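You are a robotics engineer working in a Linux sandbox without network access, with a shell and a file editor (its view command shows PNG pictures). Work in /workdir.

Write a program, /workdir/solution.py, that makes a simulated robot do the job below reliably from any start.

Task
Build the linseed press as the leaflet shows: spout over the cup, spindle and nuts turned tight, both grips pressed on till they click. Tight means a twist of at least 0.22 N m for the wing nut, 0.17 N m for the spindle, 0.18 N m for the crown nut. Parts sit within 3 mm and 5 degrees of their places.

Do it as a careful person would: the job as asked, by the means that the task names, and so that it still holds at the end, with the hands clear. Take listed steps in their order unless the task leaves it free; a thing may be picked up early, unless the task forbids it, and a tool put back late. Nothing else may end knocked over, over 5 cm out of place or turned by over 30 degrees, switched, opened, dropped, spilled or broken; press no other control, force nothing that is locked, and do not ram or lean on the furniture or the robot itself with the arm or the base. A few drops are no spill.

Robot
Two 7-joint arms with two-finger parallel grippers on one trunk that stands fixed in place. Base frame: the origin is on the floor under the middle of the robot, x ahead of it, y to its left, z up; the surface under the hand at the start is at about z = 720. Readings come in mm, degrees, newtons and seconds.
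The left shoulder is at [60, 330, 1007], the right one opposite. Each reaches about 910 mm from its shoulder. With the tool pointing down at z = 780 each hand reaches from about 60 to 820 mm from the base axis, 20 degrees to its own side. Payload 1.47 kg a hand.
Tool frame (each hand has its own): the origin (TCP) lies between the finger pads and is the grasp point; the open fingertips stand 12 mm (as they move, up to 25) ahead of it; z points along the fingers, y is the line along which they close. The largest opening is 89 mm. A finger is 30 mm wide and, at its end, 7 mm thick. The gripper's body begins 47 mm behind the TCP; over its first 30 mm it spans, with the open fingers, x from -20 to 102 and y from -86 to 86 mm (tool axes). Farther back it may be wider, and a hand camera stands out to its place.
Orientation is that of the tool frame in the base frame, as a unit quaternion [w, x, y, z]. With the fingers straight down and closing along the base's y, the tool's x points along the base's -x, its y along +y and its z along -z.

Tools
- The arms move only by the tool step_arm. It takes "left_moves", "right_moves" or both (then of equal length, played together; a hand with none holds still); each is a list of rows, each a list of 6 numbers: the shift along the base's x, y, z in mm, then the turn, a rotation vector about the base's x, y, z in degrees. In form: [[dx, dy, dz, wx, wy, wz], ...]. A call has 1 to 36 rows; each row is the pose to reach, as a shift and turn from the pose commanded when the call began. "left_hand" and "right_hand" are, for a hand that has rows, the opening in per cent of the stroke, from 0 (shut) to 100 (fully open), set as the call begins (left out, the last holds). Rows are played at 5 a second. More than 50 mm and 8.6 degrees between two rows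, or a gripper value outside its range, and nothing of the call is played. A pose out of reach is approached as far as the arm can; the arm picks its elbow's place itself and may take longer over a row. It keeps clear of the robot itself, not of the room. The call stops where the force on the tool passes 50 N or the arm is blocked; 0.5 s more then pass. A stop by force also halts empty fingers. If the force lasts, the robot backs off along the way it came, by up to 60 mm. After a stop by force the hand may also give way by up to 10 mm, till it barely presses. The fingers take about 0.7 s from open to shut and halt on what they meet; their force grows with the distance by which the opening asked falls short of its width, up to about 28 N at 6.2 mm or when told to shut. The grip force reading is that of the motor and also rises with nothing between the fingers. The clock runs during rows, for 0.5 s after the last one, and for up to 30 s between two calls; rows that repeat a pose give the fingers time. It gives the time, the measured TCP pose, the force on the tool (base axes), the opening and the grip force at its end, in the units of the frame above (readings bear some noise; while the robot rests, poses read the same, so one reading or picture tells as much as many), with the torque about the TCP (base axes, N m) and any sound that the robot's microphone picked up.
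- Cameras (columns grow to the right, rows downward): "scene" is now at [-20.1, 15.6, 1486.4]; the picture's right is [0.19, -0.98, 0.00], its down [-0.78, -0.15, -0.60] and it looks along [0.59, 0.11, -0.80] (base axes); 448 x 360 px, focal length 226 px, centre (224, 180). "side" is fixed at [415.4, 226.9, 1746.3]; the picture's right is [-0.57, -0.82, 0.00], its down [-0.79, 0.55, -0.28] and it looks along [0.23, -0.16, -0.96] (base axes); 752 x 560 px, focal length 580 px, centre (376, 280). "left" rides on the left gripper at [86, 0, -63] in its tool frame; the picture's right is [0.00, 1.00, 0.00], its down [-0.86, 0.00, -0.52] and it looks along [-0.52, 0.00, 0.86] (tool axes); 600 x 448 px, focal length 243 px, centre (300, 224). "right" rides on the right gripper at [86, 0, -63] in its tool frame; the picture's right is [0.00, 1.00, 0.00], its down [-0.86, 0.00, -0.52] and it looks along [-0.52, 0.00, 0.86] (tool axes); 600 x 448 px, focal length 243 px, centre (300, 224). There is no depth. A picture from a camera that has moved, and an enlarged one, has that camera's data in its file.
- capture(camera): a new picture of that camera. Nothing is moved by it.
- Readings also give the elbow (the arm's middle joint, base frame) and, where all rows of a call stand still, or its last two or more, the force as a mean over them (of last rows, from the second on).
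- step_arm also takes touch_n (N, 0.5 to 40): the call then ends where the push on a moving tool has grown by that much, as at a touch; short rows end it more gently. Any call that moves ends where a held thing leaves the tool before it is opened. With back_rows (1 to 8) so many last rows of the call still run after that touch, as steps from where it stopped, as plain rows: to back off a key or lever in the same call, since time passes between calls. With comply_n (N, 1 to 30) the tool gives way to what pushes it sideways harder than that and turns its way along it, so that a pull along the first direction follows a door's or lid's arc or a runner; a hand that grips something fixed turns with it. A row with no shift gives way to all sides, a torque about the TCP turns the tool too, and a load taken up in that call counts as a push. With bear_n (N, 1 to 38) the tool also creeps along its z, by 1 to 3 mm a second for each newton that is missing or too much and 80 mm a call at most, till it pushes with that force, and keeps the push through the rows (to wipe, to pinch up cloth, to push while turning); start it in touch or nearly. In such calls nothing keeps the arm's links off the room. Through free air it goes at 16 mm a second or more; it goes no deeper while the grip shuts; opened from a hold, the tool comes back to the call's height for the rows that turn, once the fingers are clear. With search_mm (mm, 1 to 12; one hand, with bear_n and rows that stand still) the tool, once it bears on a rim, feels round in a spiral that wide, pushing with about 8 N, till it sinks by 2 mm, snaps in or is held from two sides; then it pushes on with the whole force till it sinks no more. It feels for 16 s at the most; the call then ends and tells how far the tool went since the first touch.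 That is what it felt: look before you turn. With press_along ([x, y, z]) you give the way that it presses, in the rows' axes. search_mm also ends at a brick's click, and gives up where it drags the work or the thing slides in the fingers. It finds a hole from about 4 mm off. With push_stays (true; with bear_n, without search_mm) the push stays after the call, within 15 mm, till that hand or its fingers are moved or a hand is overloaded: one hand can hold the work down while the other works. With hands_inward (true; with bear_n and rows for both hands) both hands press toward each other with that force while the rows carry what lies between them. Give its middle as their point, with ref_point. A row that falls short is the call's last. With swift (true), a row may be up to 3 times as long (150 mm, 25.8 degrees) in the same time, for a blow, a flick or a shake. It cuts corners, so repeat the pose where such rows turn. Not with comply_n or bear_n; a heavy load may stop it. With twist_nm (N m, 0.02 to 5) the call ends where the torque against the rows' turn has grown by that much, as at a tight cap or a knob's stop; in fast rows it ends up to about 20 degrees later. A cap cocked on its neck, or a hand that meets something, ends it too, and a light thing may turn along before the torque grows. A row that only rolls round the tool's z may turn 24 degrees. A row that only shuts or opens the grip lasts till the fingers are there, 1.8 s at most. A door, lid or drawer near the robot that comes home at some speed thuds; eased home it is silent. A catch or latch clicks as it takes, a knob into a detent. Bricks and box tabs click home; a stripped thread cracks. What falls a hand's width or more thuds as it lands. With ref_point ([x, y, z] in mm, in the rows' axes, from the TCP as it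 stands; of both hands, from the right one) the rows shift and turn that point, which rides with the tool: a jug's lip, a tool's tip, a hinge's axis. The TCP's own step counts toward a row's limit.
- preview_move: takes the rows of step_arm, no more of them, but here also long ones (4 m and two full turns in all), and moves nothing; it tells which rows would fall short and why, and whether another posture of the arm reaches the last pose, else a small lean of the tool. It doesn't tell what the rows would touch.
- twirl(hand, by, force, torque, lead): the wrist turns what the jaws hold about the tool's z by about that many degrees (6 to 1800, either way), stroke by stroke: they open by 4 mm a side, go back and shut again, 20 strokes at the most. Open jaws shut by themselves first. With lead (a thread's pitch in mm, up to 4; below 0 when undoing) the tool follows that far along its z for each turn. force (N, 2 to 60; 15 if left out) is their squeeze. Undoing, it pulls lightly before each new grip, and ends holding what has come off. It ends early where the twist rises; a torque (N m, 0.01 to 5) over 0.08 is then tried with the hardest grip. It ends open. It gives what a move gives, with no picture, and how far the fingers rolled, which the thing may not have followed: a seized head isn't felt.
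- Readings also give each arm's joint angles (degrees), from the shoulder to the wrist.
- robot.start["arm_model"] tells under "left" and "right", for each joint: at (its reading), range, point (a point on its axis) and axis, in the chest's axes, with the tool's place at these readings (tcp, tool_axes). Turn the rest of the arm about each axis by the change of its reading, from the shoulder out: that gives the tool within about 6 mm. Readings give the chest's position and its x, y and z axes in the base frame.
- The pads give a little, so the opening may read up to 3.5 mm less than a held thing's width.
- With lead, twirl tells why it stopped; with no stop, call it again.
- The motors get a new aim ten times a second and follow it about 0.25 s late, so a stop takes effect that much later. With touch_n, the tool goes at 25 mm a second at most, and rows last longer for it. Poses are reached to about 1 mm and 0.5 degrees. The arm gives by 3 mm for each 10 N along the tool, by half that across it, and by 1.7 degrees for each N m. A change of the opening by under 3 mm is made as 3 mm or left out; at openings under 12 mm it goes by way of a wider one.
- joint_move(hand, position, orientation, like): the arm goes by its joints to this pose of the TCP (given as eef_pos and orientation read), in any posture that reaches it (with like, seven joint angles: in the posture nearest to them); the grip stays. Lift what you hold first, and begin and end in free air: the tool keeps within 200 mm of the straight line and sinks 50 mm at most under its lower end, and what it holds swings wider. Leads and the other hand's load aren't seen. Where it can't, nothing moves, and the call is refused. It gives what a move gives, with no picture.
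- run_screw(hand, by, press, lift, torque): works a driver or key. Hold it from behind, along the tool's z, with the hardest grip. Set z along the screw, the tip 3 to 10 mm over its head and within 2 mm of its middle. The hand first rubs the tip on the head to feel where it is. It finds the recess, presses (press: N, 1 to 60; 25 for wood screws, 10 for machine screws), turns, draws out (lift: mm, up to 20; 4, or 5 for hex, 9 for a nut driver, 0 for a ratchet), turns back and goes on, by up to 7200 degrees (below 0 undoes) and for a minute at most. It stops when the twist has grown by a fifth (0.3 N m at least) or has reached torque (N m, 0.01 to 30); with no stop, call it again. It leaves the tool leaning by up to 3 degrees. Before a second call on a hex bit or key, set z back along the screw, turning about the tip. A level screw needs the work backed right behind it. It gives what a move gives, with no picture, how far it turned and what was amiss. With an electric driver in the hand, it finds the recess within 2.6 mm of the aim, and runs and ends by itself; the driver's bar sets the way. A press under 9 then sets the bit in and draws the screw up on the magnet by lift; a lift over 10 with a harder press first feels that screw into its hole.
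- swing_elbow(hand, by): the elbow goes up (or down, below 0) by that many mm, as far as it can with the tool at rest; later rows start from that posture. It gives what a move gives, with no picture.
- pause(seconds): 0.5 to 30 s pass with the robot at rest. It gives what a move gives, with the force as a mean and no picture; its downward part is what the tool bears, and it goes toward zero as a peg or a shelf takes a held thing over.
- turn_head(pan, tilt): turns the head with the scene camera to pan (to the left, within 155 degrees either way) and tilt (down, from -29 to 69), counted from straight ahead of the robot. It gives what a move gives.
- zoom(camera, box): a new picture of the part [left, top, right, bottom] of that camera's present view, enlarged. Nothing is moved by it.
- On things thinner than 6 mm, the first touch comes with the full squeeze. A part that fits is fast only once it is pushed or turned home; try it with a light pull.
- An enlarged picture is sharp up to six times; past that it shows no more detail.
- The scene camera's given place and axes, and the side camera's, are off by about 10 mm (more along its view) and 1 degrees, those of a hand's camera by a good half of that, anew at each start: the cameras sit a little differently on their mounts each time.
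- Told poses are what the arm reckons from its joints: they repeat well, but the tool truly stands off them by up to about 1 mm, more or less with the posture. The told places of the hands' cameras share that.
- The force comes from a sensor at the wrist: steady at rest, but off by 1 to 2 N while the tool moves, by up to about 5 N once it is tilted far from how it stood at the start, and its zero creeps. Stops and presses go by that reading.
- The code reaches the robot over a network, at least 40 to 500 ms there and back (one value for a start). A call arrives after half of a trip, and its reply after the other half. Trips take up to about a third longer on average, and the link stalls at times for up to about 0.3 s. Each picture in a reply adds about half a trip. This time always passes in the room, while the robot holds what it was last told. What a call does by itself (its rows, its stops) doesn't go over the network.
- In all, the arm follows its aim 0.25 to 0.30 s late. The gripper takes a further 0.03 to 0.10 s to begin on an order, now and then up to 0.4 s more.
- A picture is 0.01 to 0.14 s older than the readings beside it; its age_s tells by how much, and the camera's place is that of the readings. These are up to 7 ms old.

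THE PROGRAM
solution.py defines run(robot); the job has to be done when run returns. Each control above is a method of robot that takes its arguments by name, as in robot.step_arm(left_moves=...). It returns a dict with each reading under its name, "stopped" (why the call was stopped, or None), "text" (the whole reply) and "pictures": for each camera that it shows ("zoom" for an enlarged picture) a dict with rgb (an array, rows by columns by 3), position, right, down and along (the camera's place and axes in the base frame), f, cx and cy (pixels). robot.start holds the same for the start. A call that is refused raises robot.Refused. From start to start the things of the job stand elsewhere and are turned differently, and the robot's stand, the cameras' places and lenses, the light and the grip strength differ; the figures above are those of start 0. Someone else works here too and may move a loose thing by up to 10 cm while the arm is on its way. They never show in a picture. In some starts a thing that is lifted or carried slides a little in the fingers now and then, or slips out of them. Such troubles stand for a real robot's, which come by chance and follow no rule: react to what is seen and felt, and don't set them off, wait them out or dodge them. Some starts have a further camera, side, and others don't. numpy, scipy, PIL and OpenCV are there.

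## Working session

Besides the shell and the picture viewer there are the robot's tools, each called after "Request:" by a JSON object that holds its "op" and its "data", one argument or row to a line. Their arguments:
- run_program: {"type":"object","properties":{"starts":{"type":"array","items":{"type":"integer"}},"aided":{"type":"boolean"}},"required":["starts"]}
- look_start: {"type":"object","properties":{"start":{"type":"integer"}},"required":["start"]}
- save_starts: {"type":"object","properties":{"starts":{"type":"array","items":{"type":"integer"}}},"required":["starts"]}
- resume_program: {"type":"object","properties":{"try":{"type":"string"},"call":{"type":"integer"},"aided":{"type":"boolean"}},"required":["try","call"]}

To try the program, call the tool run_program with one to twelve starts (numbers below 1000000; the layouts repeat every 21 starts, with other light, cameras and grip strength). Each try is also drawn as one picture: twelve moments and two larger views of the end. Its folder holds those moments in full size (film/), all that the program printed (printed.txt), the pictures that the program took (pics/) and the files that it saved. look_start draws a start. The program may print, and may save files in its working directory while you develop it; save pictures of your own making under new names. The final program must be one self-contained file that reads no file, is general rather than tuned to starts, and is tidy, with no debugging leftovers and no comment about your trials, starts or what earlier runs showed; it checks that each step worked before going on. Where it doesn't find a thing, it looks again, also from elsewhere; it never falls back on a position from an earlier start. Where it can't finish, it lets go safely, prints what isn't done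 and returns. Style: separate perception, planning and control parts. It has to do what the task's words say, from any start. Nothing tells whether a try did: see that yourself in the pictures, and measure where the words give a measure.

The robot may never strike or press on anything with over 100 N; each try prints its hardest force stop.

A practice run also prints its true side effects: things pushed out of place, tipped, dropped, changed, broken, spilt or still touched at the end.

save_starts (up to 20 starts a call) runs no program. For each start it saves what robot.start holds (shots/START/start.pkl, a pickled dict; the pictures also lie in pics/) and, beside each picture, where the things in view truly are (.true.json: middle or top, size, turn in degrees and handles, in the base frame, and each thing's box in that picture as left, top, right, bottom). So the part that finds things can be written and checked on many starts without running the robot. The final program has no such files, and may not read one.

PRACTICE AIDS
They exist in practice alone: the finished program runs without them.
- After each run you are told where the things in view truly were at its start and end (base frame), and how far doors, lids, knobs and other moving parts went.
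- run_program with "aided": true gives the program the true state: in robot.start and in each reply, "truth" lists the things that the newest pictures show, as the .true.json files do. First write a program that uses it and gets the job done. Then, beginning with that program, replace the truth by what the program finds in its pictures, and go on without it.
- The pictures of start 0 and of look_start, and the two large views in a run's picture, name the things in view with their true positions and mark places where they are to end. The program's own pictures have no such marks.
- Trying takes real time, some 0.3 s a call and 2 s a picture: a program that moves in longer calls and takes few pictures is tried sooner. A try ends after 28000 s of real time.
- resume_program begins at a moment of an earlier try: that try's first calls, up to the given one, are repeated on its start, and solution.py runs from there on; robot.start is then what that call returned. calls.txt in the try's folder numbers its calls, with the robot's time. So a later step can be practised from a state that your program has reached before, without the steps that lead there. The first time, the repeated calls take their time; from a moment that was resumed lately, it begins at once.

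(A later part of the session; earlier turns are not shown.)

```bash
cd /workdir && cat src/e_eyes.py src/f_planning.py
```

```text
# =============================================================================
# Perception: the hand cameras, and the map of what stands on the table
# =============================================================================

MAP_LOW, MAP_HIGH = np.array([120.0, -840.0]), np.array([1200.0, 840.0])
FINE, COARSE = 1.5, 6.0  # mm, the cells of the height maps
TALLEST = 330.0  # mm over the table, taken for what no picture shows the top of


class Eye:
    """The camera on one hand."""

    def __init__(self, robot, arm):
        self.robot, self.arm = robot, arm
        self.mount = CAMERA_MOUNT
        self.lens = View(robot.start["pictures"][arm.side], CAMERA_MOUNT)

    def enlarged(self, box):
        return self.robot.zoom(camera=self.arm.side, box=[int(v) for v in box])["pictures"]["zoom"]

    def box_round(self, points):
        """The box in the whole picture that shows these points of the tool frame best."""
        pixels = np.clip(self.lens.project(points, self.mount), 0, self.lens.size)
        size = self.lens.size * np.clip((np.ptp(pixels, axis=0) / self.lens.size).max(), 1 / 6, 1)
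        low = np.clip((pixels.min(0) + pixels.max(0) - size) / 2, 0, self.lens.size - size)
        return [*low, *(low + size)]

    def share_in_view(self, points):
        self.lens.camera = self.arm.pose @ self.mount
        return self.lens.shows(points).mean()

    def view(self, picture, blockers):
        tool = self.arm.pose
        return View(picture, tool @ self.mount, [(finger_shape(self.arm.width), tool), *blockers])

    def whole(self, blockers=()):
        return self.view(self.robot.capture(camera=self.arm.side)["pictures"][self.arm.side], blockers)

    def wide(self, blockers=()):
        """A sharp view of the part of the picture that lies ahead of the fingers."""
        tiles = [[self.enlarged((u, v, u + 200, v + 149)) for u in (100, 300)] for v in (10, 159)]
        return self.view(stitched(tiles), blockers)

    def close_up(self, points, margin, blockers=()):
        """An enlarged view of some points and of all within the margin round them."""
        local = apply(inverse(self.arm.pose), points)
        around = np.vstack([local + margin * way for axis in self.mount[:3, :2].T for way in (axis, -axis)])
        return self.view(self.enlarged(self.box_round(around)), blockers)

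    def calibrate(self):
        """Finds how the camera sits on the hand from pictures of the fingers. Tells how well they fit."""
        slack = (4, 4, 4, 1, 1, 1)
        self.mount = CAMERA_MOUNT
        self.arm.open_to(11)
        shots = [(View(self.enlarged((170, 215, 430, 409)), CAMERA_MOUNT), finger_shape(self.arm.width))]
        depths = [frame(depth * CAMERA_MOUNT[:3, 2]) for depth in range(-9, 10, 3)]
        rough = locate([shots[0][0]], shots[0][1], depths, 18, slack, CAMERA_MOUNT, keep=4).pose
        self.mount = inverse(rough) @ CAMERA_MOUNT
        for width, sides in ((11, (0,)), (49, (-1, 1)), (STROKE, (-1, 1))):
            self.arm.open_to(width)
            for side in sides:
                ends = itertools.product((-22, 22), side * width / 2 + np.array([-22, 22]), fingertip(width) + np.array([-34, 8]))
                shots.append((View(self.enlarged(self.box_round(list(ends))), CAMERA_MOUNT), finger_shape(self.arm.width)))

        def hand(values):
            return moved(turned_about(rough, np.zeros(3), values[3:]), values[:3])

        values, score, _ = adjust(lambda values: [(view, CAMERA_MOUNT, shape, hand(values)) for view, shape in shots],
                                  slack, (10, 7, 5, 3, 2, 1.5, 1))
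        self.mount = inverse(hand(values)) @ CAMERA_MOUNT
        return score


def unknown_heights(views, things):
    """A coarse height map of whatever hides the table in all views and is none of the things."""
    free = []
    for view in views:
        labels = colours(view)
        count, patches, facts, _ = cv2.connectedComponentsWithStats((labels == COLOURS.index("table")).astype(np.uint8))
        seen = (patches > 0) & (facts[patches, cv2.CC_STAT_AREA] > 0.004 * labels.size)
        for thing in things:
            seen |= silhouette(view, thing.kind.shape, thing.pose, 4)
        free.append(seen.astype(np.uint8))

    def carved(height):
        return np.any([from_above(view, seen, TABLE + height, MAP_LOW + COARSE / 2, MAP_HIGH + COARSE / 2, COARSE) == 1
                       for view, seen in zip(views, free)], axis=0)

    ground = carved(0)
    beyond_front_edge = np.maximum.accumulate(ground, axis=0) | (np.arange(len(ground)) * COARSE + MAP_LOW[0] > 330)[:, None]
    solid = cv2.morphologyEx((~ground & beyond_front_edge).astype(np.uint8), cv2.MORPH_OPEN, np.ones((2, 2))) > 0
    heights = np.full(solid.shape, TABLE, np.float32)
    for height in np.arange(10, TALLEST + 1, 10):
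        heights[solid] = TABLE + height
        solid &= ~carved(height)
    return heights


class Terrain:
    """How high things stand over each spot of the table."""

    def __init__(self, unknown, clouds):
        ratio = round(COARSE / FINE)
        self.fine = np.repeat(np.repeat(unknown, ratio, 0), ratio, 1)
        for points in clouds:
            np.maximum.at(self.fine, self.cells(points, FINE), points[:, 2].astype(np.float32))
        self.coarse = self.fine.reshape(len(unknown), ratio, -1, ratio).max(axis=(1, 3))
        self.padded = {}

    @staticmethod
    def cells(points, cell):
        last = np.round((MAP_HIGH - MAP_LOW) / cell).astype(int) - 1
        return tuple(np.clip(((points[..., k] - MAP_LOW[k]) / cell).astype(int), 0, last[k]) for k in (0, 1))

    def room(self, points, margin):
        """How far each point could sink before a ball of that radius round it meets something."""
        cell, heights = (FINE, self.fine) if margin < 9 else (COARSE, self.coarse)
        if margin not in self.padded:
            discs = [(2 * round(margin * across / cell) + 1, margin * up) for across, up in ((1, 0.5), (0.8, 0.85), (0.45, 1))]
            self.padded[margin] = np.max([cv2.dilate(heights, cv2.getStructuringElement(cv2.MORPH_ELLIPSE, (size, size))) + up
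                                          for size, up in discs], axis=0)
        return points[..., 2] - self.padded[margin][self.cells(points, cell)]

    def clear(self, poses, points, margin):
        """For each pose, whether all these points of its frame keep the margin."""
        poses = np.asarray(poses, np.float32)
        answers = [self.room(points @ some[:, :3, :3].transpose(0, 2, 1) + some[:, None, :3, 3], margin).min(1) > 0
                   for some in np.split(poses, range(400, len(poses), 400))]
        return np.concatenate(answers)


# =============================================================================
# Planning: postures of the arms and free ways for them
# =============================================================================

DOWN = turn(y=180)
FINGER_MARGINS = (0.9, 4.0)  # mm: the least that will do, and what is comfortable
BODY_MARGINS = (4.0, 8.0)
TRAVEL_MARGIN = 22.0
LINK_RADIUS = 56.0


class Chain:
    """The joints of one arm."""

    FREE = [0, 1, 3, 4, 5]  # the upper arm's roll stays at zero, which keeps the elbow up
    ROLL_LIMIT = 166.0
    STRAIGHT = 28.0  # the elbow's angle when the arm is all but stretched

    def __init__(self, start, side):
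        model = start["arm_model"][side]
        chest = frame(start["chest position"], np.array(start["chest axes"]).T)
        self.zero, self.limits = np.array(model["at"]), np.array(model["range"])
        self.points = apply(chest, model["point"])
        self.axes = unit(np.array(model["axis"]) @ chest[:3, :3].T)
        self.tool = chest @ frame(model["tcp"], np.array(model["tool_axes"]).T)
        self.shoulder = self.points[0]
        self.roll_sense = float(np.sign(self.axes[6] @ self.tool[:3, 2]))
        self.longest = norm(self.points[3] - self.points[1]) + norm(self.points[5] - self.points[3])
        self.twists = np.zeros((7, 4, 4))
        for twist, point, axis in zip(self.twists, self.points, self.axes):
            twist[:3, :3] = np.cross(np.eye(3), axis)
            twist[:3, 3] = np.cross(point, axis)

    def forward(self, angles):
        """The tool poses for rows of joint angles, and a point and the axis of each joint."""
        turns = np.radians(angles - self.zero)[..., None, None]
        steps = np.eye(4) + np.sin(turns) * self.twists + (1 - np.cos(turns)) * (self.twists @ self.twists)
        for k in range(1, 7):
            steps[:, k] = steps[:, k - 1] @ steps[:, k]
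        points, axes = (np.einsum("njab,jb->nja", steps[..., :3, :3], v) for v in (self.points, self.axes))
        return steps[:, 6] @ self.tool, points + steps[..., :3, 3], axes

    def solve(self, poses):
        """Joint angles for each pose, and a cost that is infinite where it is out of reach."""
        poses = np.asarray(poses)
        aims, which = np.unique(np.round(np.column_stack([poses[:, :3, 3], 200 * poses[:, :3, 2]])), axis=0, return_inverse=True)
        outward = aims[:, :3] - self.shoulder
        angles = np.tile([0.0, 0, 0, 90, 0, 80, 0], (len(aims), 1))
        angles[:, 0] = np.degrees(np.arctan2(outward[:, 1], outward[:, 0])) * self.axes[0, 2]
        error, busy = np.zeros((len(aims), 6)), np.arange(len(aims))
        for _ in range(30):
            tools, points, axes = self.forward(angles[busy])
            error[busy] = aims[busy] - np.column_stack([tools[:, :3, 3], 200 * tools[:, :3, 2]])
            slope = np.concatenate([np.cross(axes, tools[:, None, :3, 3] - points),
                                    np.cross(axes, 200 * tools[:, None, :3, 2])], axis=2)[:, self.FREE]
            step = np.degrees(np.linalg.solve(slope @ slope.transpose(0, 2, 1) + 30 * np.eye(5), slope @ error[busy, :, None]))[..., 0]
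            largest = np.abs(step).max(1)
            angles[np.ix_(busy, self.FREE)] += step / np.maximum(largest / 18, 1)[:, None]
            angles[:, 3] = np.maximum(angles[:, 3], self.STRAIGHT)
            busy = busy[largest > 0.1]
            if not len(busy):
                break
        tools, points, axes = (values[which] for values in self.forward(angles))
        angles, missed = angles[which], np.linalg.norm(error, axis=1)[which]
        sine = np.einsum("na,na->n", np.cross(tools[:, :3, 0], poses[:, :3, 0]), axes[:, 6])
        angles[:, 6] = np.degrees(np.arctan2(sine, np.einsum("na,na->n", tools[:, :3, 0], poses[:, :3, 0])))
        spare = self.longest - np.linalg.norm(points[:, 5] - self.shoulder, axis=1)
        cost = (0.012 * np.abs(angles[:, 6]) + 0.02 * np.abs(angles[:, 4])
                + 0.15 * np.maximum(25 - spare, 0) + 0.15 * np.maximum(15 - np.abs(angles[:, 5]), 0))
        within = np.all((angles > self.limits[:, 0] + 6) & (angles < self.limits[:, 1] - 6), axis=1)
        across = -poses[:, 1, 3] * np.sign(self.shoulder[1])
        good = within & (missed < 2) & (spare > 6) & (np.abs(angles[:, 6]) < self.ROLL_LIMIT) & (across < 260)
        return angles, np.where(good, cost, np.inf)

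    def links_clear(self, angles, terrain, margin=0.0):
        """For each posture, whether the forearm and the wrist stay off everything."""
        points = self.forward(angles)[1]
        spine = np.concatenate([np.linspace(points[:, 3], points[:, 5], 8, axis=1), points[:, 6:]], axis=1)
        return terrain.room(spine, LINK_RADIUS + margin).min(1) > 0


def cloud(solids, spacing):
    return thinned(np.vstack([solid.surface(spacing / 2) for solid in solids]), spacing).astype(np.float32)


HAND_BODY = cloud([
    Prism([(-24, -47), (-37, -95), (-37, -160), (37, -160), (37, -95), (24, -47)], -50, 50, turn(x=90)),
    block((-58, -35), (-20, 20), (-120, -80)),
    Prism([(75, -58), (103, -58), (103, -90), (35, -130), (35, -110), (75, -85)], -13, 13, turn(x=90)),
    Lathe([(0, -260), (40, -260), (40, -160), (0, -160)]),
], 8)
FINGER_CLOUD = cloud([solid.placed(turn(x=90)) for solid in FINGER.solids[:3]], 3)


@functools.cache
def hand_clouds(*openings):
    """Points on the fingers at these openings, and on all the rest of the hand, in the tool frame."""
    fingers, knuckles = [], []
    for opening in openings:
        inner, tip = opening / 2, fingertip(opening)
        outer = min(inner + 52, 87)
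        fingers.append(FINGER_CLOUD + np.float32([0, inner, tip]))
        knuckles.append(cloud([
            block((-14, 14), (inner + 3, inner + 20), (tip - 62, tip - 38)),
            Prism([(inner + 7, tip - 40), (inner + 33, tip - 54), (outer, tip - 60 - 0.15 * opening), (outer, tip - 92),
                   (45, -115), (inner, tip - 60)], -8, 8, turn(z=90) @ turn(x=90))], 7))
    fingers, knuckles = (np.vstack([*half, *[points * np.float32([1, -1, 1]) for points in half]]) for half in (fingers, knuckles))
    return fingers, np.vstack([thinned(knuckles, 7), HAND_BODY])


def hand_clear(poses, openings, terrain, level=0):
    """For each tool pose, whether the hand is off everything, barely (level 0) or comfortably (level 1)."""
    fingers, body = hand_clouds(*(round(opening) for opening in openings))
    clear = terrain.clear(poses, body, BODY_MARGINS[level])
    clear[clear] = terrain.clear(poses[clear], fingers, FINGER_MARGINS[level])
    return clear


class Router:
    """Finds free ways for a hand. load holds points on what it carries, in the tool frame."""

    def __init__(self, chain, terrain, opening, load):
        self.chain, self.terrain = chain, terrain
        self.points = thinned(np.vstack([*hand_clouds(round(opening)), load]), 12).astype(np.float32)

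    def roomy(self, poses, angles):
        return (self.terrain.clear(poses, self.points, TRAVEL_MARGIN)
                & self.chain.links_clear(angles, self.terrain, TRAVEL_MARGIN / 2))

    def rate(self, poses):
        """The cost of each pose as a place to stop at; infinite where it is out of reach or near anything."""
        angles, costs = self.chain.solve(poses)
        within = np.isfinite(costs)
        if within.any():
            costs[within] += np.where(self.roomy(poses[within], angles[within]), 0, np.inf)
        return costs

    def over(self, end, level):
        """A roomy pose at that level from which the way to the end is straight and free, with its joint angles."""
        inward = -heading(bearing(end[:3, 3] - self.chain.shoulder))
        poses = np.array([moved(end, max(level - end[2, 3], 0) * Z + back * inward) for back in (0, 25, 50, 80, 120, 170, 230)])
        angles, costs = self.chain.solve(poses)
        if abs(angles[0, 6]) > self.chain.ROLL_LIMIT:
            costs[0] = 0
        for k in np.flatnonzero(np.isfinite(costs) & self.roomy(poses, angles)):
            way = np.array([between(end, poses[k], share) for share in np.linspace(0.1, 1, 10)])
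            if k == 0 or self.terrain.clear(way, self.points, BODY_MARGINS[0]).all():
                return poses[k], angles[k]
        return None

    def route(self, start, goal, ceiling=TABLE + 490):
        """The lowest two poses, over the start and over the goal, between which the joints can swing freely."""
        for level in np.arange(min(start[2, 3], goal[2, 3]), ceiling, 30):
            ends = self.over(start, level), self.over(goal, level)
            if all(ends):
                angles = np.linspace(ends[0][1], ends[1][1], int(np.abs(ends[1][1] - ends[0][1]).max() / 1.5) + 10)
                if self.roomy(self.chain.forward(angles)[0], angles).all():
                    return ends
        return None

    def foot(self, start, goal):
        """A low stop beside the goal, so that a load goes most of the way close over the table. None if there is none."""
        level = TABLE + 50 - apply(frame(axes=goal), self.points)[:, 2].min()
        spots = np.array([goal[:3, 3] + reach * heading(angle) for reach in range(70, 260, 20) for angle in range(0, 360, 20)])
        poses = np.array([frame((*spot[:2], level), goal) for spot in spots])
        lengths = [np.linalg.norm(spots[:, :2] - end[:2, 3], axis=1) for end in (start, goal)]
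        costs = lengths[0] + 3 * lengths[1] + 20 * self.rate(poses)
        for k in np.argsort(costs)[:12:2]:
            if costs[k] < 3 * norm((goal - start)[:2, 3]) and self.route(start, poses[k], max(level, start[2, 3]) + 35):
                return poses[k]
        return None


LINE_OF_SIGHT = turn(y=-18)[:3, 2]  # in the tool frame: where the camera sees well past the fingers


def viewpoints(spot, ranges):
    """Tool poses from which the camera looks at a spot from these distances, and the way that each looks."""
    axes = np.array([turn(z=angle) @ turn(x=aside) @ DOWN @ turn(y=pitch) for angle in range(0, 360, 30)
                     for aside in (0, -25, 25) for pitch in (-20, 0, 18, 40)] * len(ranges))
    ways = axes[:, :3, :3] @ LINE_OF_SIGHT
    axes[:, :3, 3] = spot - ways * np.repeat(ranges, len(axes) // len(ranges))[:, None] - axes[:, :3, :3] @ CAMERA_MOUNT[:3, 3]
    return axes, ways
```

```bash
cd /workdir && cat src/g_grasps.py src/h_arms.py src/i_scene.py
```

```text
# =============================================================================
# Planning: grasps that suit a part both where it lies and where it is to go
# =============================================================================

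TILTS = (0, 10, 20, 30, 45, 60, 75, 90, 105, 120, 135, 150, 165, 180)  # of the fingers against the part's axis
PICK_GAPS = (8.0, 3.5)  # mm between each finger and the part on the way in
RELEASE_GAPS = (6.0, 3.0)
LEAN_COST = 0.07  # per degree that the tool leans


class Grasp:
    """A tool pose in a part's frame. overhang leads from where the pads press to the part's middle."""

    def __init__(self, pose, width, cost=0.0, overhang=np.zeros(3)):
        self.pose, self.width, self.cost, self.overhang = pose, width, cost, overhang

    def opening(self, gap):
        return min(self.width + 2 * gap, STROKE)


def fits_in_hand(points, width):
    """Whether a part with these points in the tool frame touches the pads only."""
    x, y, z = np.abs(points[:, 0]), np.abs(points[:, 1]), points[:, 2]
    on_fingers = (x < 18) & (z < fingertip(width) + 1) & (y > width / 2 + 0.3)
    on_palm = (x < 105) & (y < 55) & (z < -42)
    return not np.any(on_fingers | on_palm)


@functools.cache
def grasps(kind, hold, tilt):
    """The ways to close the pads on a hold with the fingers tilted that far from pointing down its axis."""
    flip = turn(y=180 * (tilt > 90))
    tilt = min(tilt, 180 - tilt)
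    tip, (bottom, top) = fingertip(hold.width), sorted(flip[2, 2] * np.array(hold.span))
    line = np.column_stack([np.zeros((40, 2)), np.linspace(bottom, top, 40)])
    points = thinned(kind.shape.surface, 2.5)
    found = []
    for signed in {tilt, -tilt}:
        axes = turn(y=signed) @ DOWN
        ends = apply(axes, [(x, 0, z) for x in (-11.6, 11.6) for z in (tip - 4.2, tip - 36)])
        ahead = -np.sign(signed) or 1
        for lowest, beyond in itertools.product(np.arange(bottom - 7, top - 2.9, 2), (9, 12, 15.8, 22) if tilt else (15.8,)):
            pose = moved(axes, (ahead * (beyond - 4.2 - (ahead * ends[:, 0]).max()), 0, lowest + 4.2 - ends[:, 2].min()))
            x, _, z = apply(inverse(pose), line).T
            on_pad = (np.abs(x) < PAD_HALF - 1.5) & (z < tip - PAD_SETBACK) & (z > tip - PAD_LENGTH)
            length = on_pad.mean() * (top - bottom)
            if length < min(3.5, 0.5 * (top - bottom)):
                continue
            depth = tip - z[on_pad].min()
            cost = (hold.cost + 4 * (1 - min(length / min(top - bottom, 18), 1)) + 0.08 * abs(x[on_pad].mean())
                    + 0.5 * max(min(12, top - bottom + 3) - depth, 0) + 0.02 * depth)
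            for angle in hold.turns if kind.period else (0,):
                place = shift(hold.x) @ turn(z=angle) @ shift(y=hold.wall) @ flip
                grasp = Grasp(place @ pose, hold.width, cost, kind.shape.middle - apply(place, line[on_pad].mean(0)))
                if fits_in_hand(apply(inverse(grasp.pose), points), hold.width):
                    found.append(grasp)
    return found


def alike(period, pose):
    """All poses in which a part with that period is the same as in this one."""
    return [pose @ turn(z=angle) for angle in range(0, 360, period or 15)]


class Site:
    """One end of a transfer: the poses that the part may have there, and the rise from which the hand comes down.

    steepest limits the lean of the tool; short is how far over its pose the part may be let go.
    """

    SLANT = 0.55  # the sine of the most that the closing line may be off level

    def __init__(self, poses, rise, gaps, costs=0.0, steepest=76.0, short=0.0):
        self.poses, self.rise, self.gaps, self.steepest, self.short = np.array(poses), rise, gaps, steepest, short
        self.costs = np.broadcast_to(costs, len(self.poses))

    def rate(self, chain, candidates, terrain, budgets):
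        """For each grasp: its least cost here, the part's pose for that, and how far the fingers may open."""
        tools = self.poses[None] @ np.array([grasp.pose for grasp in candidates])[:, None]
        tools[..., 2, 3] += self.short
        leans = np.degrees(np.arccos(np.clip(-tools[..., 2, 2], -1, 1)))
        slants = np.abs(tools[..., 2, 1])
        overhangs = np.einsum("pab,gb->gpa", self.poses[:, :2, :3], np.array([grasp.overhang for grasp in candidates]))
        costs = self.costs + LEAN_COST * leans + 25 * slants + 0.07 * np.linalg.norm(overhangs, axis=2)
        costs[(leans > self.steepest) | (slants > self.SLANT) | (costs > budgets[:, None])] = np.inf
        width, narrow, wide = candidates[0].width, candidates[0].opening(self.gaps[-1]), candidates[0].opening(self.gaps[0])

        def add(rating):
            left = costs < budgets[:, None]
            costs[~left] = np.inf
            if left.any():
                costs[left] += rating(tools[left])

        def reach(poses):
            angles, strain = chain.solve(poses)
            return np.where(chain.links_clear(angles, terrain), strain / 2, np.inf)

        def crowding(poses):
            rating = np.where(hand_clear(poses, (width, narrow), terrain), 2.5, np.inf)
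            rating[rating == 2.5] -= 1.5 * hand_clear(poses[rating == 2.5], (width, narrow), terrain, 1)
            rating[rating == 1.0] -= hand_clear(poses[rating == 1.0], (width, wide), terrain, 1)
            return rating

        finger = FINGER_CLOUD[::9] + np.float32([0, width / 2, fingertip(width)])
        add(lambda poses: np.where(terrain.clear(poses, finger, FINGER_MARGINS[0]), 0, np.inf))
        add(reach)
        add(lambda poses: reach(shift(z=self.rise) @ poses))
        add(crowding)
        rows, best = np.arange(len(candidates)), costs.argmin(1)
        roomy = np.isfinite(costs[rows, best])
        roomy[roomy] = hand_clear(tools[rows, best][roomy], (width, wide), terrain)
        return costs[rows, best], self.poses[best], np.where(roomy, wide, narrow)


Transfer = collections.namedtuple("Transfer", "cost side grasp source pick_opening target release_opening")


def plan_transfer(kind, source, target, terrain, chains, budget=60.0, hand_costs=None):
    """The cheapest way for one hand to take the part from one site to the other, or None."""
    best = None
    leans = [np.unique(np.round([lean(pose) for pose in site.poses[::5]])) for site in (source, target)]

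    def least_cost(tilt):
        off = [np.abs(tilt - angles).min() for angles in leans]
        return LEAN_COST * sum(off) if off[0] <= source.steepest and off[1] <= target.steepest else np.inf

    for tilt, hold, side in itertools.product(sorted(TILTS, key=least_cost), kind.holds, chains):
        if least_cost(tilt) + hold.cost >= budget:
            continue
        candidates = grasps(kind, hold, tilt)
        costs = np.array([grasp.cost for grasp in candidates]) + (hand_costs or {}).get(side, 0)
        ends = []
        for site in (source, target):
            keep = np.flatnonzero(costs < budget)
            candidates, costs, ends = [candidates[k] for k in keep], costs[keep], [values[keep] for values in ends]
            if candidates:
                more, *end = site.rate(chains[side], candidates, terrain, budget - costs)
                costs, ends = costs + more, ends + end
        if candidates and costs.min() < budget:
            k = costs.argmin()
            budget = costs[k]
            best = Transfer(budget, side, candidates[k], *(values[k] for values in ends))
    return best


def picking_site(thing, terrain):
    """Where a part lies, and how far it has to rise to come clear of a peg or rod that it may be on."""
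    kind, points = thing.kind, thing.points[::10]
    poses = alike(kind.period, thing.pose)
    if kind.two_ended and lean(thing.pose) > 30:
        poses += alike(kind.period, thing.pose @ shift(z=kind.shape.high[2]) @ turn(x=180))
    return Site(poses, max(55.0, 30 - terrain.room(points, 1.5).min()), PICK_GAPS)


def staging_site(thing, terrain):
    """Bare spots in easy reach of both hands, and poses there that bring the part nearer to standing upright."""
    kind = thing.kind
    bare = cv2.distanceTransform((terrain.coarse < TABLE + 1).astype(np.uint8), cv2.DIST_L2, 5) * COARSE
    spots = np.mgrid[340:640:15, -300:301:15].reshape(2, -1).T.astype(float)
    room = bare[terrain.cells(spots, COARSE)] - kind.shape.radius
    away = np.linalg.norm(spots - thing.middle[:2], axis=1)
    costs = (0.08 * np.maximum(70 - room, 0) + 0.012 * np.linalg.norm((spots - (480, 0)) * (1, 0.7), axis=1)
             + 0.004 * away + np.where((room < 12) | (away < 60), np.inf, 0))
    rests = [rest for rest in kind.staged if rest < lean(thing.pose) + 20] or kind.staged
    poses, pose_costs = [], []
    for _ in range(4):
        best = costs.argmin()
        for rest in rests:
            for angle in range(0, 360 if rest else kind.period or 1, 30):
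                pose = kind.resting(*spots[best], angle, rest)
                variants = alike(kind.period, pose)
                poses += variants
                pose_costs += [costs[best] + 0.15 * rest + 3 * pose[0, 2] * (rest > 45)] * len(variants)
        costs[np.linalg.norm(spots - spots[best], axis=1) < 90] = np.inf
    return Site(poses, 30, RELEASE_GAPS, np.array(pose_costs))


def straddle(thing, terrain, chains):
    """For a long part that lies askew to every hand that reaches it: a hand and a pose in which shutting turns it."""
    along = thing.pose[:3, 0 if thing.kind.period else 2]
    options = []
    for skew, tilt, end in itertools.product(range(-55, 56, 5), (20, 30, 40, 50, 55, 60), (0, 180)):
        axes = turn(z=bearing(along) + skew + end) @ turn(y=tilt) @ DOWN
        corner = apply(axes, (-11.6, 0, fingertip(20) - 4.2))
        options.append((0.2 * abs(skew), moved(axes, (*thing.middle[:2], TABLE + 7) - corner)))
    costs, poses = map(np.array, zip(*options))
    costs = costs + np.where(hand_clear(poses, (STROKE,), terrain), 0, np.inf)
    rated = {side: costs + chain.solve(poses)[1] + chain.solve(shift(z=40) @ poses)[1] for side, chain in chains.items()}
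    side = min(rated, key=lambda side: rated[side].min())
    return (side, poses[rated[side].argmin()]) if np.isfinite(rated[side].min()) else None


def fingertips_at(point, opening, angles, leans=(0,)):
    """Tool poses that bring the lowest part of the fingertips to a point."""
    poses = []
    for tilt, angle in itertools.product(leans, angles):
        axes = turn(z=angle) @ turn(y=tilt) @ DOWN
        poses.append(moved(axes, point + 4.2 * Z - apply(axes, (-11.6 * np.sign(tilt), 0, fingertip(opening) - 4.2))))
    return np.array(poses)


# =============================================================================
# Control: the arms
# =============================================================================

class Trouble(Exception):
    """A step did not go as planned; the job looks again and tries anew."""


class Link:
    """The robot, with the newest readings that it sent and the number of clicks that it has heard."""

    def __init__(self, robot):
        self.robot, self.readings, self.clicks = robot, robot.start, 0

    def call(self, control, **arguments):
        try:
            self.readings = getattr(self.robot, control)(**arguments)
        except self.robot.Refused as refusal:
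            raise Trouble(f"{control} was refused: {refusal}") from refusal
        self.clicks += bool(re.search("heard:.*click", self.readings["text"]))
        return self.readings


class Arm:
    """One arm with its hand and camera."""

    def __init__(self, link, side):
        self.link, self.side = link, side
        self.chain = Chain(link.robot.start, side)
        self.eye = Eye(link.robot, self)
        self.aim = self.pose

    def reading(self, name):
        return np.array(self.link.readings[f"{self.side}_{name}"], float)

    @property
    def pose(self):
        return frame(self.reading("eef_pos"), Rotation.from_quat(np.roll(self.reading("orientation"), -1)).as_matrix())

    @property
    def width(self):
        return float(self.reading("gripper_width"))

    @property
    def force(self):
        return self.reading("contact_force")

    @property
    def twist(self):
        """The torque that holds the tool back from turning clockwise, seen from above."""
        return float(self.reading("moment")[2])

    def act(self, control, aim=None, **arguments):
        """Makes a call that moves this arm towards aim. Tells why it was stopped, or None."""
        reply = self.link.call(control, **arguments)
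        fell_short = aim is not None and "out of reach" in reply["text"]
        self.aim = self.pose if reply["stopped"] or fell_short or aim is None else aim
        if fell_short and max(distance(self.pose, aim)) > 4:
            return reply["stopped"] or "the arm does not reach that far"
        return reply["stopped"]

    def play(self, rows, opening=None, **options):
        """Plays rows of shifts and turns."""
        rows = np.round(rows, 3)
        options[f"{self.side}_moves"] = rows.tolist()
        if opening is not None:
            options[f"{self.side}_hand"] = float(np.clip(100 * opening / STROKE, 0, 100))
        aim = frame(self.aim[:3, 3] + rows[-1, :3], rotation(rows[-1, 3:]) @ self.aim[:3, :3])
        return self.act("step_arm", None if "bear_n" in options else aim, **options)

    def move(self, goal, stride=35.0, settle=0, **options):
        """Goes straight to a pose, by at most stride in each row, and rests there for `settle` rows."""
        while True:
            way = np.append(goal[:3, 3] - self.aim[:3, 3], rotation_vector(goal @ inverse(self.aim)))
            count = int(max(norm(way[:3]) / stride, norm(way[3:]) / 7.5)) + 1
            shares = np.minimum(np.arange(1, count + settle + 1) / count, 1)
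            stopped = self.play(np.outer(shares, way)[:36], **options)
            if stopped or count <= 36:
                return stopped

    def rise(self, height, stride=25.0, **options):
        return self.move(moved(self.aim, height * Z), stride, **options)

    @property
    def roll_left(self):
        """How far the wrist can still turn clockwise, seen from above, with some to spare."""
        return 140 - self.chain.roll_sense * float(self.reading("joint angles")[6])

    def roll(self, angle, sink=0.0, stride=18.0, **options):
        """Turns clockwise, seen from above, about the tool's own axis."""
        count = int(abs(angle) / stride) + 1
        return self.play(np.outer(np.arange(1, count + 1) / count, [0, 0, -sink, *(angle * self.aim[:3, 2])]), **options)

    def open_to(self, opening):
        return self.play(np.zeros((1, 6)), opening)

    def swing(self, goal, angles, splits=2):
        """Goes by the joints, in two halves where the whole way is refused."""
        quaternion = np.roll(Rotation.from_matrix(goal[:3, :3]).as_quat(), 1)
        try:
            return self.act("joint_move", goal, hand=self.side, position=goal[:3, 3].tolist(),
                            orientation=quaternion.tolist(), like=angles.tolist())
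        except Trouble:
            if not splits:
                raise
        half = (self.reading("joint angles") + angles) / 2
        return (self.swing(self.chain.forward(half[None])[0][0], half, splits - 1)
                or self.swing(goal, angles, splits - 1))

    def swing_to(self, goal):
        return self.swing(goal, self.chain.solve([goal])[0][0])


# =============================================================================
# Perception: what is known of the table, kept up to date
# =============================================================================

BENCH_LOW, BENCH_HIGH = np.array([200.0, -620.0]), np.array([1020.0, 620.0])


class Scene:
    """The base with the parts built onto it, the things that lie about, and the unknown rest.

    lost lists the kind and the last known place of each part that has to be sought.
    """

    def __init__(self):
        self.base = None
        self.built = []
        self.loose = []
        self.lost = []
        self.unknown = np.full(np.round((MAP_HIGH - MAP_LOW) / COARSE).astype(int), TABLE, np.float32)

    @property
    def things(self):
        return [self.base] * bool(self.base) + self.built + self.loose

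    def terrain(self, without=None):
        return Terrain(self.unknown, [thing.points for thing in self.things if thing is not without])

    def blockers(self, *without):
        return [(thing.kind.shape, thing.pose) for thing in self.things if thing not in without]

    def missing(self):
        """How many things of each kind are not accounted for."""
        counts = {kind: kind.count - sum(thing.kind is kind for thing in self.things) for kind in KINDS}
        return {kind: count for kind, count in counts.items() if count > 0}

    def add(self, thing):
        """Notes a loose thing, in the place of the unknown lump that it may have been."""
        self.loose.append(thing)
        points = thing.points
        ground = np.zeros(self.unknown.shape, np.uint8)
        ground[Terrain.cells(points, COARSE)] = 1
        self.unknown[(cv2.dilate(ground, np.ones((7, 7))) > 0) & (self.unknown < points[:, 2].max() + 40)] = TABLE

    def lose(self, thing):
        for things in (self.loose, self.built):
            if thing in things:
                things.remove(thing)
        self.lost.append((thing.kind, thing.middle))

    def move_base(self, pose):
        change = pose @ inverse(self.base.pose)
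        for thing in (self.base, *self.built):
            thing.pose = change @ thing.pose

    def score_in(self, views, thing):
        """How well the best of the views bears a thing out, or None if none of them has it in sight."""
        scores = []
        for view in views:
            if view.shows(apply(thing.pose, thing.kind.shape.corners)).all():
                piece = view.around(thing.points[::20], 25)
                piece.blockers = view.blockers[:1] + self.blockers(thing)
                if piece.hidden(thing.points[::40]).mean() < 0.4:
                    scores.append(refine([piece], thing.kind.shape, thing.pose, (2, 2, 1, 0, 0, 0)).score)
        return max(scores, default=None)

    def take_stock(self, views, except_for=None):
        """Forgets the things that are gone from their places, and adds the missing ones that the views show."""
        self.loose = [thing for thing in self.loose if (self.score_in(views, thing) or 1) > 0.42]
        wanted = {kind: count for kind, count in self.missing().items() if kind is not except_for}
        candidates = []
        for view in views:
            view.blockers[1:] = self.blockers()
            candidates += sight(view, colours(view), list(wanted), BENCH_LOW, BENCH_HIGH)
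        for thing in choose(candidates, wanted, self.things):
            if thing.kind is BASE:
                self.base = thing
            else:
                self.add(thing)
            if thing.kind is RACK:
                pillars = [Thing(PILLAR, thing.pose @ shift(x, 0, RACK_TOP)) for x in (-RACK_PEG_X, RACK_PEG_X)]
                pillars.sort(key=lambda pillar: -(self.score_in(views, pillar) or 0))
                self.loose += pillars[:self.missing().get(PILLAR, 0)]

    def hints(self, views, kind, near):
        """The spots at which the views show something like a part of this kind, likeliest first."""
        found = []
        for view in views:
            view.blockers[1:] = self.blockers()
            found += [(4 * (0.75 - thing.score), np.append(thing.middle[:2], TABLE))
                      for thing in sight(view, colours(view), [kind], BENCH_LOW, BENCH_HIGH, tumbled=True) if thing.score > 0.4]
            found += [(cost + 2 * (self.unknown[Terrain.cells(spot, COARSE)] > TABLE), spot)
                      for cost, spot in strays(view, kind, self.things) if np.all(np.clip(spot[:2], BENCH_LOW, BENCH_HIGH) == spot[:2])]
        spots = []
        for _, spot in sorted(found, key=lambda entry: entry[0] + norm((entry[1] - near)[:2]) / 250):
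            if all(norm(spot - other) > 20 for other in spots):
                spots.append(spot)
        return spots

    def look_at(self, eye, thing):
        """A close look for a loose thing about where it was. Tells whether it is there."""
        kind, tipped = thing.kind, 10 < lean(thing.pose) < 170
        view = eye.close_up(thing.points[::20], 16, self.blockers(thing))
        turns = (0, -10, 10) if kind.period or tipped else (0,)
        fit = follow(view, kind.shape, thing.pose, 12, on_table_slack(kind, thing.pose), turns)
        if tipped or kind is PILLAR:
            fit = refine([view], kind.shape, fit.pose, (2, 2, 1.5, 4, 4, 4 * bool(kind.period)), fit.pose)
        afloat = apply(fit.pose, kind.shape.surface)[:, 2].min() - TABLE
        there = fit.score * colour_share(view, kind, fit.pose) ** 0.5 > (0.42 if thing.studied or kind.give else 0.56)
        if there:
            thing.pose = moved(fit.pose, -afloat * Z) if abs(afloat) < 4 else fit.pose
        return there

    def look_at_press(self, eye, blockers):
        """Follows the base if it is in sight and has shifted a little. False if it is not where it was."""
        points = self.base.points[::200]
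        if eye.share_in_view(points) < 0.6:
            return True
        view = eye.close_up(points, 15, self.blockers(self.base) + blockers)
        level = frame((*self.base.pose[:2, 3], TABLE + 0.5), self.base.pose)
        fit = refine([view], BASE.shape, level, (3, 3, 0.7, 0, 0, 1.5))
        if fit.score < 0.6:
            fit = follow(view, BASE.shape, level, 20, (3, 3, 0.7, 0, 0, 2), range(-9, 10, 3))
        if fit.points > 150 and fit.sure:
            self.move_base(fit.pose)
        return fit.points <= 150 or fit.sure
```

```bash
cd /workdir && cat src/j_steps.py src/k_hands.py
```

```text
# =============================================================================
# Planning: the leaflet
# =============================================================================

HOVER = 20.0  # mm between a part and its guide while the hand looks at both
ROD = Shape(Lathe([(0, 120), (3.9, 120, 0), (3.9, 180), (3, ROD_TOP), (0, ROD_TOP)]))
RODS = Shape(*[solid for x in (-ROD_X, ROD_X) for solid in ROD.placed(shift(x))])
DRIVE = Shape(Lathe([(0, 78), (2.9, 78), (2.9, 91.5), (0, 91.5)], drawn=False), SPINDLE_WITH_DRIVE.solids[1])

# travel: from where the thread first bears to the seat. enough: the twist that the task asks for.
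# aim: the twist to go for. stroke and opening: how the fingers get round the part for a new grip.
Thread = collections.namedtuple("Thread", "pitch travel enough aim stroke opening")
WING_NUT_THREAD = Thread(1.25, 7.8, 0.22, 0.5, 180, 50)
SPINDLE_THREAD = Thread(1.75, 10, 0.17, 0.33, 280, 40)
CROWN_THREAD = Thread(1.0, 6.3, 0.18, 0.33, 280, 40)


class Step:
    """One part to fit.

    guide is the shape that leads it in; that stands at place in the frame of the part of step `on`,
    or of the base. seat is the part's pose in the guide's frame; the two first meet `entry` over it.
    The hand brings the part down to `short` over its seat; from there it drops, or is screwed or pressed.
    turned is a shape that shows how the guide has been left turned by the screwing before.
    """

    def __init__(self, kind, guide, seat, entry, on=None, place=np.eye(4), short=0.0, thread=None, snaps=False, turned=None):
        self.kind, self.guide, self.seat, self.entry, self.on, self.place = kind, guide, seat, entry, on, place
        self.short, self.thread, self.snaps, self.turned = thread.travel if thread else short, thread, snaps, turned
        self.drops = bool(short) and not snaps
        self.period = 0 if thread else kind.period

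    def carrier(self, scene):
        return scene.base if self.on is None else scene.built[self.on]

    def guide_pose(self, scene):
        return self.carrier(scene).pose @ self.place

    def seat_pose(self, scene):
        return self.guide_pose(scene) @ self.seat

    def site(self, scene):
        return Site(alike(self.period, self.seat_pose(scene)), self.entry + HOVER - self.short, RELEASE_GAPS,
                    steepest=61.0, short=self.short)

    def height_of(self, pose, scene):
        """How far over its seat a part with this pose is on its guide, or None if it is not on it."""
        seat, middle = self.seat_pose(scene), self.kind.shape.middle
        offset = apply(pose, middle) - apply(frame(seat[:3, 3], pose if self.kind.period else seat), middle)
        tilt = min(lean(pose), 180 - lean(pose)) if self.kind.two_ended else lean(pose)
        askew = self.period and abs(wrap(yaw(pose) - yaw(seat), self.period)) > 5
        return None if norm(offset[:2]) > 3.5 or tilt > 7 or askew else offset[2]


ROD_PLACES = [shift(x) for x in (-ROD_X, ROD_X)]
STEPS = [
    Step(CUP, BASE.shape, shift(0, SEAT_Y, 13.7), 5),
    Step(PAN, BASE.shape, shift(z=51.7), 6, short=2),
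    Step(PLATE, PAN.shape, shift(z=3), 14, on=1, short=3),
    Step(RING, PLATE.shape, shift(), 14, on=2, short=4.5),
    Step(PUCK, RING.shape, shift(z=12), 10, on=3),
    Step(RING, RING.shape, shift(z=17.9), 18, on=3),
    Step(RING, RING.shape, shift(z=17.9), 4, on=5),
    Step(PISTON, RING.shape, shift(z=0.2), 22, on=6),
    *[Step(PILLAR, ROD, shift(z=13.7), ROD_TOP - 13.7, place=place) for place in ROD_PLACES],
    Step(CROSSHEAD, RODS, shift(z=138.7), ROD_TOP - 138.7),
    *[Step(WASHER, ROD, shift(z=156.3), ROD_TOP - 156.3, place=place) for place in ROD_PLACES],
    *[Step(WING_NUT, ROD, shift(z=162.6), ROD_TOP - 162.6, place=place, thread=WING_NUT_THREAD) for place in ROD_PLACES],
    Step(SPINDLE, CROSSHEAD.shape, shift(z=-10.5), 34, on=10, thread=SPINDLE_THREAD),
    Step(BAR, SPINDLE_WITH_DRIVE, shift(z=67.2), 24.3, on=15, turned=DRIVE),
    Step(CROWN, SPINDLE_WITH_DRIVE, shift(z=79.1), 12.4, on=15, thread=CROWN_THREAD),
    Step(GRIP, BAR.shape, shift(-PIN_X, 0, 11), PIN_TOP - 11, on=16, short=6, snaps=True, turned=BAR.shape),
    Step(GRIP, BAR.shape, shift(PIN_X, 0, 11), PIN_TOP - 11, on=16, short=6, snaps=True),
]


# =============================================================================
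# Control: looking, taking, carrying and setting down
# =============================================================================

def station(x, y, z=TABLE + 450):
    """The tool pose from which the camera at that point looks down on the table, clear of the fingers."""
    axes = turn(z=180) @ DOWN @ turn(y=18)
    return frame(np.array([x, y, z]) - apply(axes, CAMERA_MOUNT[:3, 3]), axes)


class Load:
    """A part between the fingers of an arm, and the plan for it."""

    def __init__(self, arm, thing, plan, in_hand):
        self.arm, self.thing, self.in_hand = arm, thing, in_hand
        self.grasp, self.target, self.opening = plan.grasp, plan.target, plan.release_opening
        self.tries = 0

    @property
    def pose(self):
        return self.arm.pose @ self.in_hand

    @property
    def blocker(self):
        return self.thing.kind.shape, self.pose

    def tool_for(self, pose, period):
        """The tool pose that gives the part this pose, with as little turning as the period allows."""
        now = self.arm.aim @ self.in_hand
        if period:
            pose = min(alike(period, pose), key=lambda other: distance(other, now)[1])
        else:
            pose = frame(pose[:3, 3], rotation(swing(now[:3, 2], pose[:3, 2])) @ now[:3, :3])
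        return pose @ inverse(self.in_hand)

    def aim_at(self, site, terrain):
        """Plans anew for the part as it is held now. Tells whether it can go to the site so."""
        self.grasp = Grasp(inverse(self.in_hand), self.grasp.width)
        (cost,), (self.target,), (self.opening,) = site.rate(self.arm.chain, [self.grasp], terrain, np.array([99.0]))
        return np.isfinite(cost)


class Hands:
    """Both arms at work on the scene. One of them works at a time."""

    def __init__(self, robot):
        self.link = Link(robot)
        self.arms = {side: Arm(self.link, side) for side in ("left", "right")}
        self.chains = {side: arm.chain for side, arm in self.arms.items()}
        self.arm = self.arms["left"]
        self.scene = Scene()
        self.load = None

    def watch(self, stopped):
        """Raises where a move has lost its load, or should have been free and was stopped."""
        load = self.load
        if load and (load.arm.width < load.grasp.width - 6 or "left the tool" in self.link.readings["text"]):
            load.thing.pose, self.load = load.pose, None
            self.scene.lose(load.thing)
            raise Trouble(f"the {load.thing.kind.name} slipped out of the fingers")
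        if stopped:
            raise Trouble(stopped)

    def router(self, arm):
        load = apply(self.load.in_hand, self.load.thing.kind.shape.surface[::5]) if self.load else np.zeros((0, 3))
        return Router(arm.chain, self.scene.terrain(), arm.width, load)

    def come_over(self, arm, goal):
        """Goes to where the way on to the goal is straight."""
        ends = self.router(arm).route(arm.aim, goal)
        if not ends:
            raise Trouble("there is no free way")
        (first, _), (last, angles) = ends
        if distance(arm.aim, first)[0] > 3:
            self.watch(arm.move(first))
        self.watch(arm.swing(last, angles))

    def travel(self, arm, goal):
        self.come_over(arm, goal)
        self.watch(arm.move(goal, 25, settle=2))

    def park(self, arm):
        rest = station(400, 480 * np.sign(arm.chain.shoulder[1]))
        if distance(arm.aim, rest)[0] > 30:
            self.come_over(arm, rest)

    def use(self, side):
        """The arm of that side, with the other one out of its way."""
        for arm in self.arms.values():
            if arm.side != side:
                self.park(arm)
        self.arm = self.arms[side]
        return self.arm

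    def back_off(self):
        """Gets the working hand clear after a trouble: with its load if that comes along, else open."""
        arm, load = self.arm, self.load
        if load:
            points = apply(load.pose, load.thing.kind.shape.surface[::10])
            stopped = arm.rise(max(HOVER - self.scene.terrain().room(points, 1.5).min(), 0), 5, touch_n=15)
            self.watch(None)
            if not stopped or norm(arm.force) < 8:
                return
            load.thing.pose, self.load = load.pose, None
            self.scene.lose(load.thing)
        arm.open_to(min(arm.width + 14, STROKE))
        arm.rise(35, 10)

    def survey(self, first=False):
        """Looks the whole table over. Gives sharp views of it."""
        sharp, whole = [], []
        for arm in self.arms.values():
            if first:
                arm.rise(max(TABLE + 360 - arm.pose[2, 3], 0))
            else:
                self.park(arm)
                arm.open_to(STROKE)
        for x in (750, 440):
            for arm in self.arms.values():
                self.watch(arm.swing_to(station(x, 240 * np.sign(arm.chain.shoulder[1]))))
                if first and x == 750:
                    arm.eye.calibrate()
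                sharp.append(arm.eye.wide())
                if first:
                    whole.append(arm.eye.whole())
        if first:
            self.scene.take_stock(sharp)
            self.scene.unknown = unknown_heights(whole, self.scene.things)
        return sharp

    def look_from(self, spot, ranges, other_than=None, subject=None):
        """Brings a camera to where it sees a spot freely, from another side than a view did. Gives that eye."""
        poses, ways = viewpoints(spot, ranges)
        cameras = poses[:, :3, 3] + poses[:, :3, :3] @ CAMERA_MOUNT[:3, 3]
        costs = 0.04 * np.degrees(np.arccos(np.clip(-ways[:, 2], -1, 1))) + 0.008 * np.linalg.norm(cameras - spot, axis=1)
        if other_than:
            costs += 0.3 * np.maximum(40 - np.degrees(np.arccos(np.clip(ways @ unit(spot - other_than.eye), -1, 1))), 0)
        options = []
        for arm in [self.load.arm] if self.load else self.arms.values():
            totals = costs + self.router(arm).rate(poses) + 0.003 * np.linalg.norm(poses[:, :3, 3] - arm.aim[:3, 3], axis=1)
            options += [(totals[k], k, arm.side) for k in np.argsort(totals)[:40] if np.isfinite(totals[k])]
        if not options:
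            raise Trouble("no camera gets a view of that spot")
        patch = spot + [(0, 0, 8), (12, 0, 8), (-12, 0, 8), (0, 12, 8), (0, -12, 8)]
        near = [(shape, inverse(pose)) for shape, pose in self.scene.blockers(subject) if norm((pose[:3, 3] - spot)[:2]) < 200]

        def cost(option):
            hidden = [shape.hides(apply(back, patch), apply(back, cameras[option[1]])) for shape, back in near]
            return option[0] + 6 * np.any([np.zeros(len(patch)), *hidden], axis=0).mean()

        _, k, side = min(options, key=cost)
        arm = self.use(side)
        self.travel(arm, poses[k])
        if not self.load and arm.width < 45:
            arm.open_to(STROKE)
        return arm.eye

    def two_views(self, spot, radius, subject=None):
        """Close views of all within the radius of a spot, from two sides."""
        views = []
        for _ in range(2):
            eye = self.look_from(spot, (170 + radius, 250 + radius), views[0] if views else None, subject)
            views.append(eye.close_up(spot[None], radius, self.scene.blockers(subject)))
        return views

    def examine(self, kind, spot, guesses=()):
        """The part of that kind that lies in whatever way on the surface at a spot, or None."""
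        views = self.two_views(spot + 8 * Z, kind.shape.radius + 25)
        fit = identify(views, kind, spot, guesses)
        return fit and Thing(kind, fit.pose, fit.score, studied=True)

    def search(self, kind, near):
        """Seeks a part: round a spot, then all over the table. Gives it, unless taking stock has found it."""
        count, tried = self.scene.missing().get(kind, 0), []
        for look in (lambda: [self.look_from(np.append(near[:2], TABLE), (380, 440)).wide()], self.survey):
            views = look()
            self.scene.take_stock(views, except_for=kind)
            if self.scene.missing().get(kind, 0) < max(count, 1):
                return None
            fresh = [spot for spot in self.scene.hints(views, kind, near) if all(norm(spot - other) > 15 for other in tried)]
            for spot in fresh[:3]:
                tried.append(spot)
                thing = self.examine(kind, spot)
                if thing:
                    return thing
        raise Trouble(f"the {kind.name} is nowhere to be seen")

    def find_press(self):
        """Seeks the base round where it was."""
        scene, base = self.scene, self.scene.base
        eye = self.look_from(base.pose[:3, 3] + 20 * Z, (420, 480), subject=base)
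        held = [self.load.blocker] if self.load else []
        poses = [turned_about(base.pose, base.middle, angle * Z) for angle in range(-48, 49, 4)]
        fit = locate([eye.whole(held)], BASE.shape, poses, 130, (4, 4, 0.7, 0, 0, 3), keep=6)
        if fit.evidence > 10:
            scene.move_base(fit.pose)
        if not scene.look_at_press(eye, held):
            raise Trouble("the base is nowhere to be seen")

    def plan(self, thing, target, budget=60.0):
        terrain = self.scene.terrain(without=thing)
        return plan_transfer(thing.kind, picking_site(thing, terrain), target, terrain, self.chains, budget)

    def grip(self, arm, goal, plan, kind):
        """Comes down over a part, in the plane of the pads, and shuts the fingers on it."""
        up = unit(Z - goal[2, 1] * goal[:3, 1])
        self.watch(arm.move(moved(goal, 40 * up), 15, opening=plan.pick_opening))
        if arm.move(goal, 5, settle=1, touch_n=5) and arm.pose[2, 3] > goal[2, 3] + 1.5:
            raise Trouble(f"the fingers met something beside the {kind.name}")
        arm.open_to(plan.grasp.width - kind.give if kind.give else 0)
        if not -4.5 < arm.width - plan.grasp.width < 2:
            raise Trouble(f"the {kind.name} is not properly between the fingers")

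    def take(self, thing, plan):
        """Looks at the thing from over it, grips it as planned and lifts it."""
        scene, grasp, before = self.scene, plan.grasp, thing.pose
        arm, rise = self.use(plan.side), picking_site(thing, scene.terrain(without=thing)).rise
        if arm.width < STROKE - 3:
            arm.open_to(STROKE)
        self.travel(arm, shift(z=rise) @ plan.source @ grasp.pose)
        if not scene.look_at(arm.eye, thing):
            scene.lose(thing)
            raise Trouble(f"the {thing.kind.name} is not where it was")
        if max(distance(before, thing.pose)) > 9:
            raise Trouble(f"the {thing.kind.name} has moved")
        source = thing.pose @ inverse(before) @ plan.source
        try:
            self.grip(arm, source @ grasp.pose, plan, thing.kind)
        except Trouble:
            scene.lose(thing)
            raise
        scene.loose.remove(thing)
        in_hand = inverse(arm.pose) @ source
        self.load = Load(arm, thing, plan, moved(in_hand, (inverse(grasp.pose) - in_hand)[1, 3] * Y))
        self.watch(arm.rise(rise, 10))

    def carry_over(self, pose):
        """Carries the load, low over the table as far as may be, to where it can come straight down to a pose."""
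        arm, goal = self.arm, pose @ inverse(self.load.in_hand)
        foot = self.router(arm).foot(arm.aim, goal)
        if foot is not None:
            self.come_over(arm, foot)
        self.come_over(arm, goal)

    def look_in_hand(self):
        """Follows the load as it slides in the fingers."""
        load, arm = self.load, self.arm
        view = arm.eye.close_up(apply(load.pose, load.thing.kind.shape.surface[::20]), 8, self.scene.blockers())
        fit = sight_in_hand(view, load.thing.kind, arm.pose, load.in_hand)
        if fit.sure:
            load.in_hand = inverse(arm.pose) @ fit.pose

    def let_go(self, rise):
        load, self.load = self.load, None
        load.thing.pose = load.pose
        self.arm.open_to(load.opening)
        self.arm.rise(rise, 15, settle=1)

    def set_down(self):
        """Sets the load on the table as planned."""
        load, arm = self.load, self.arm
        thing, pose = load.thing, load.target
        self.travel(arm, shift(z=25) @ pose @ inverse(load.in_hand))
        self.look_in_hand()
        goal = load.tool_for(pose, thing.kind.period)
        self.watch(arm.move(shift(z=10) @ goal, 10))
        arm.move(shift(z=-3) @ goal, 1.5, touch_n=3)
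        self.watch(None)
        self.let_go(45)
        tips_upright = lean(pose) < 40
        thing.pose = frame((*pose[:2, 3], TABLE), rotation(swing(pose[:3, 2], Z)) @ pose[:3, :3]) if tips_upright else pose
        thing.studied = False
        self.scene.add(thing)

    def put_aside(self):
        """Frees the hand of its load: onto a bare spot, or else back to where it lay."""
        load, terrain = self.load, self.scene.terrain()
        if not load.aim_at(staging_site(load.thing, terrain), terrain):
            load.target, load.opening = load.thing.pose, load.grasp.opening(RELEASE_GAPS[-1])
        self.set_down()

    def move_aside(self, thing):
        """Lays a part where it is easier to take. Tells whether there is a way to."""
        plan = self.plan(thing, staging_site(thing, self.scene.terrain(without=thing)))
        if plan:
            self.take(thing, plan)
            self.set_down()
        return bool(plan)

    def draw_near(self, thing):
        """Turns a long part between the fingers and draws it nearer over the table. Tells whether there is a way to."""
        scene = self.scene
        found = straddle(thing, scene.terrain(), self.chains)
        if not found:
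            return False
        arm, goal, middle = self.use(found[0]), found[1], thing.middle
        arm.open_to(STROKE)
        self.travel(arm, shift(z=40) @ goal)
        if scene.look_at(arm.eye, thing):
            goal = moved(goal, (thing.middle - middle) * (1, 1, 0))
            arm.move(goal, 5, settle=1, touch_n=5)
            arm.open_to(0)
            points, way = thing.points[::10], -heading(bearing(middle - arm.chain.shoulder))
            terrain = scene.terrain(without=thing)
            free = [terrain.room(points + length * way + 15 * Z, 12).min() > 0 for length in range(20, 101, 10)]
            length = 10 * (free + [False]).index(False)
            arm.move(moved(arm.aim, length * way + 2 * Z), 5)
            thing.pose = moved(thing.pose, length * way)
            arm.open_to(arm.width + 20)
            arm.rise(40, 10)
        scene.lose(thing)
        return True
```

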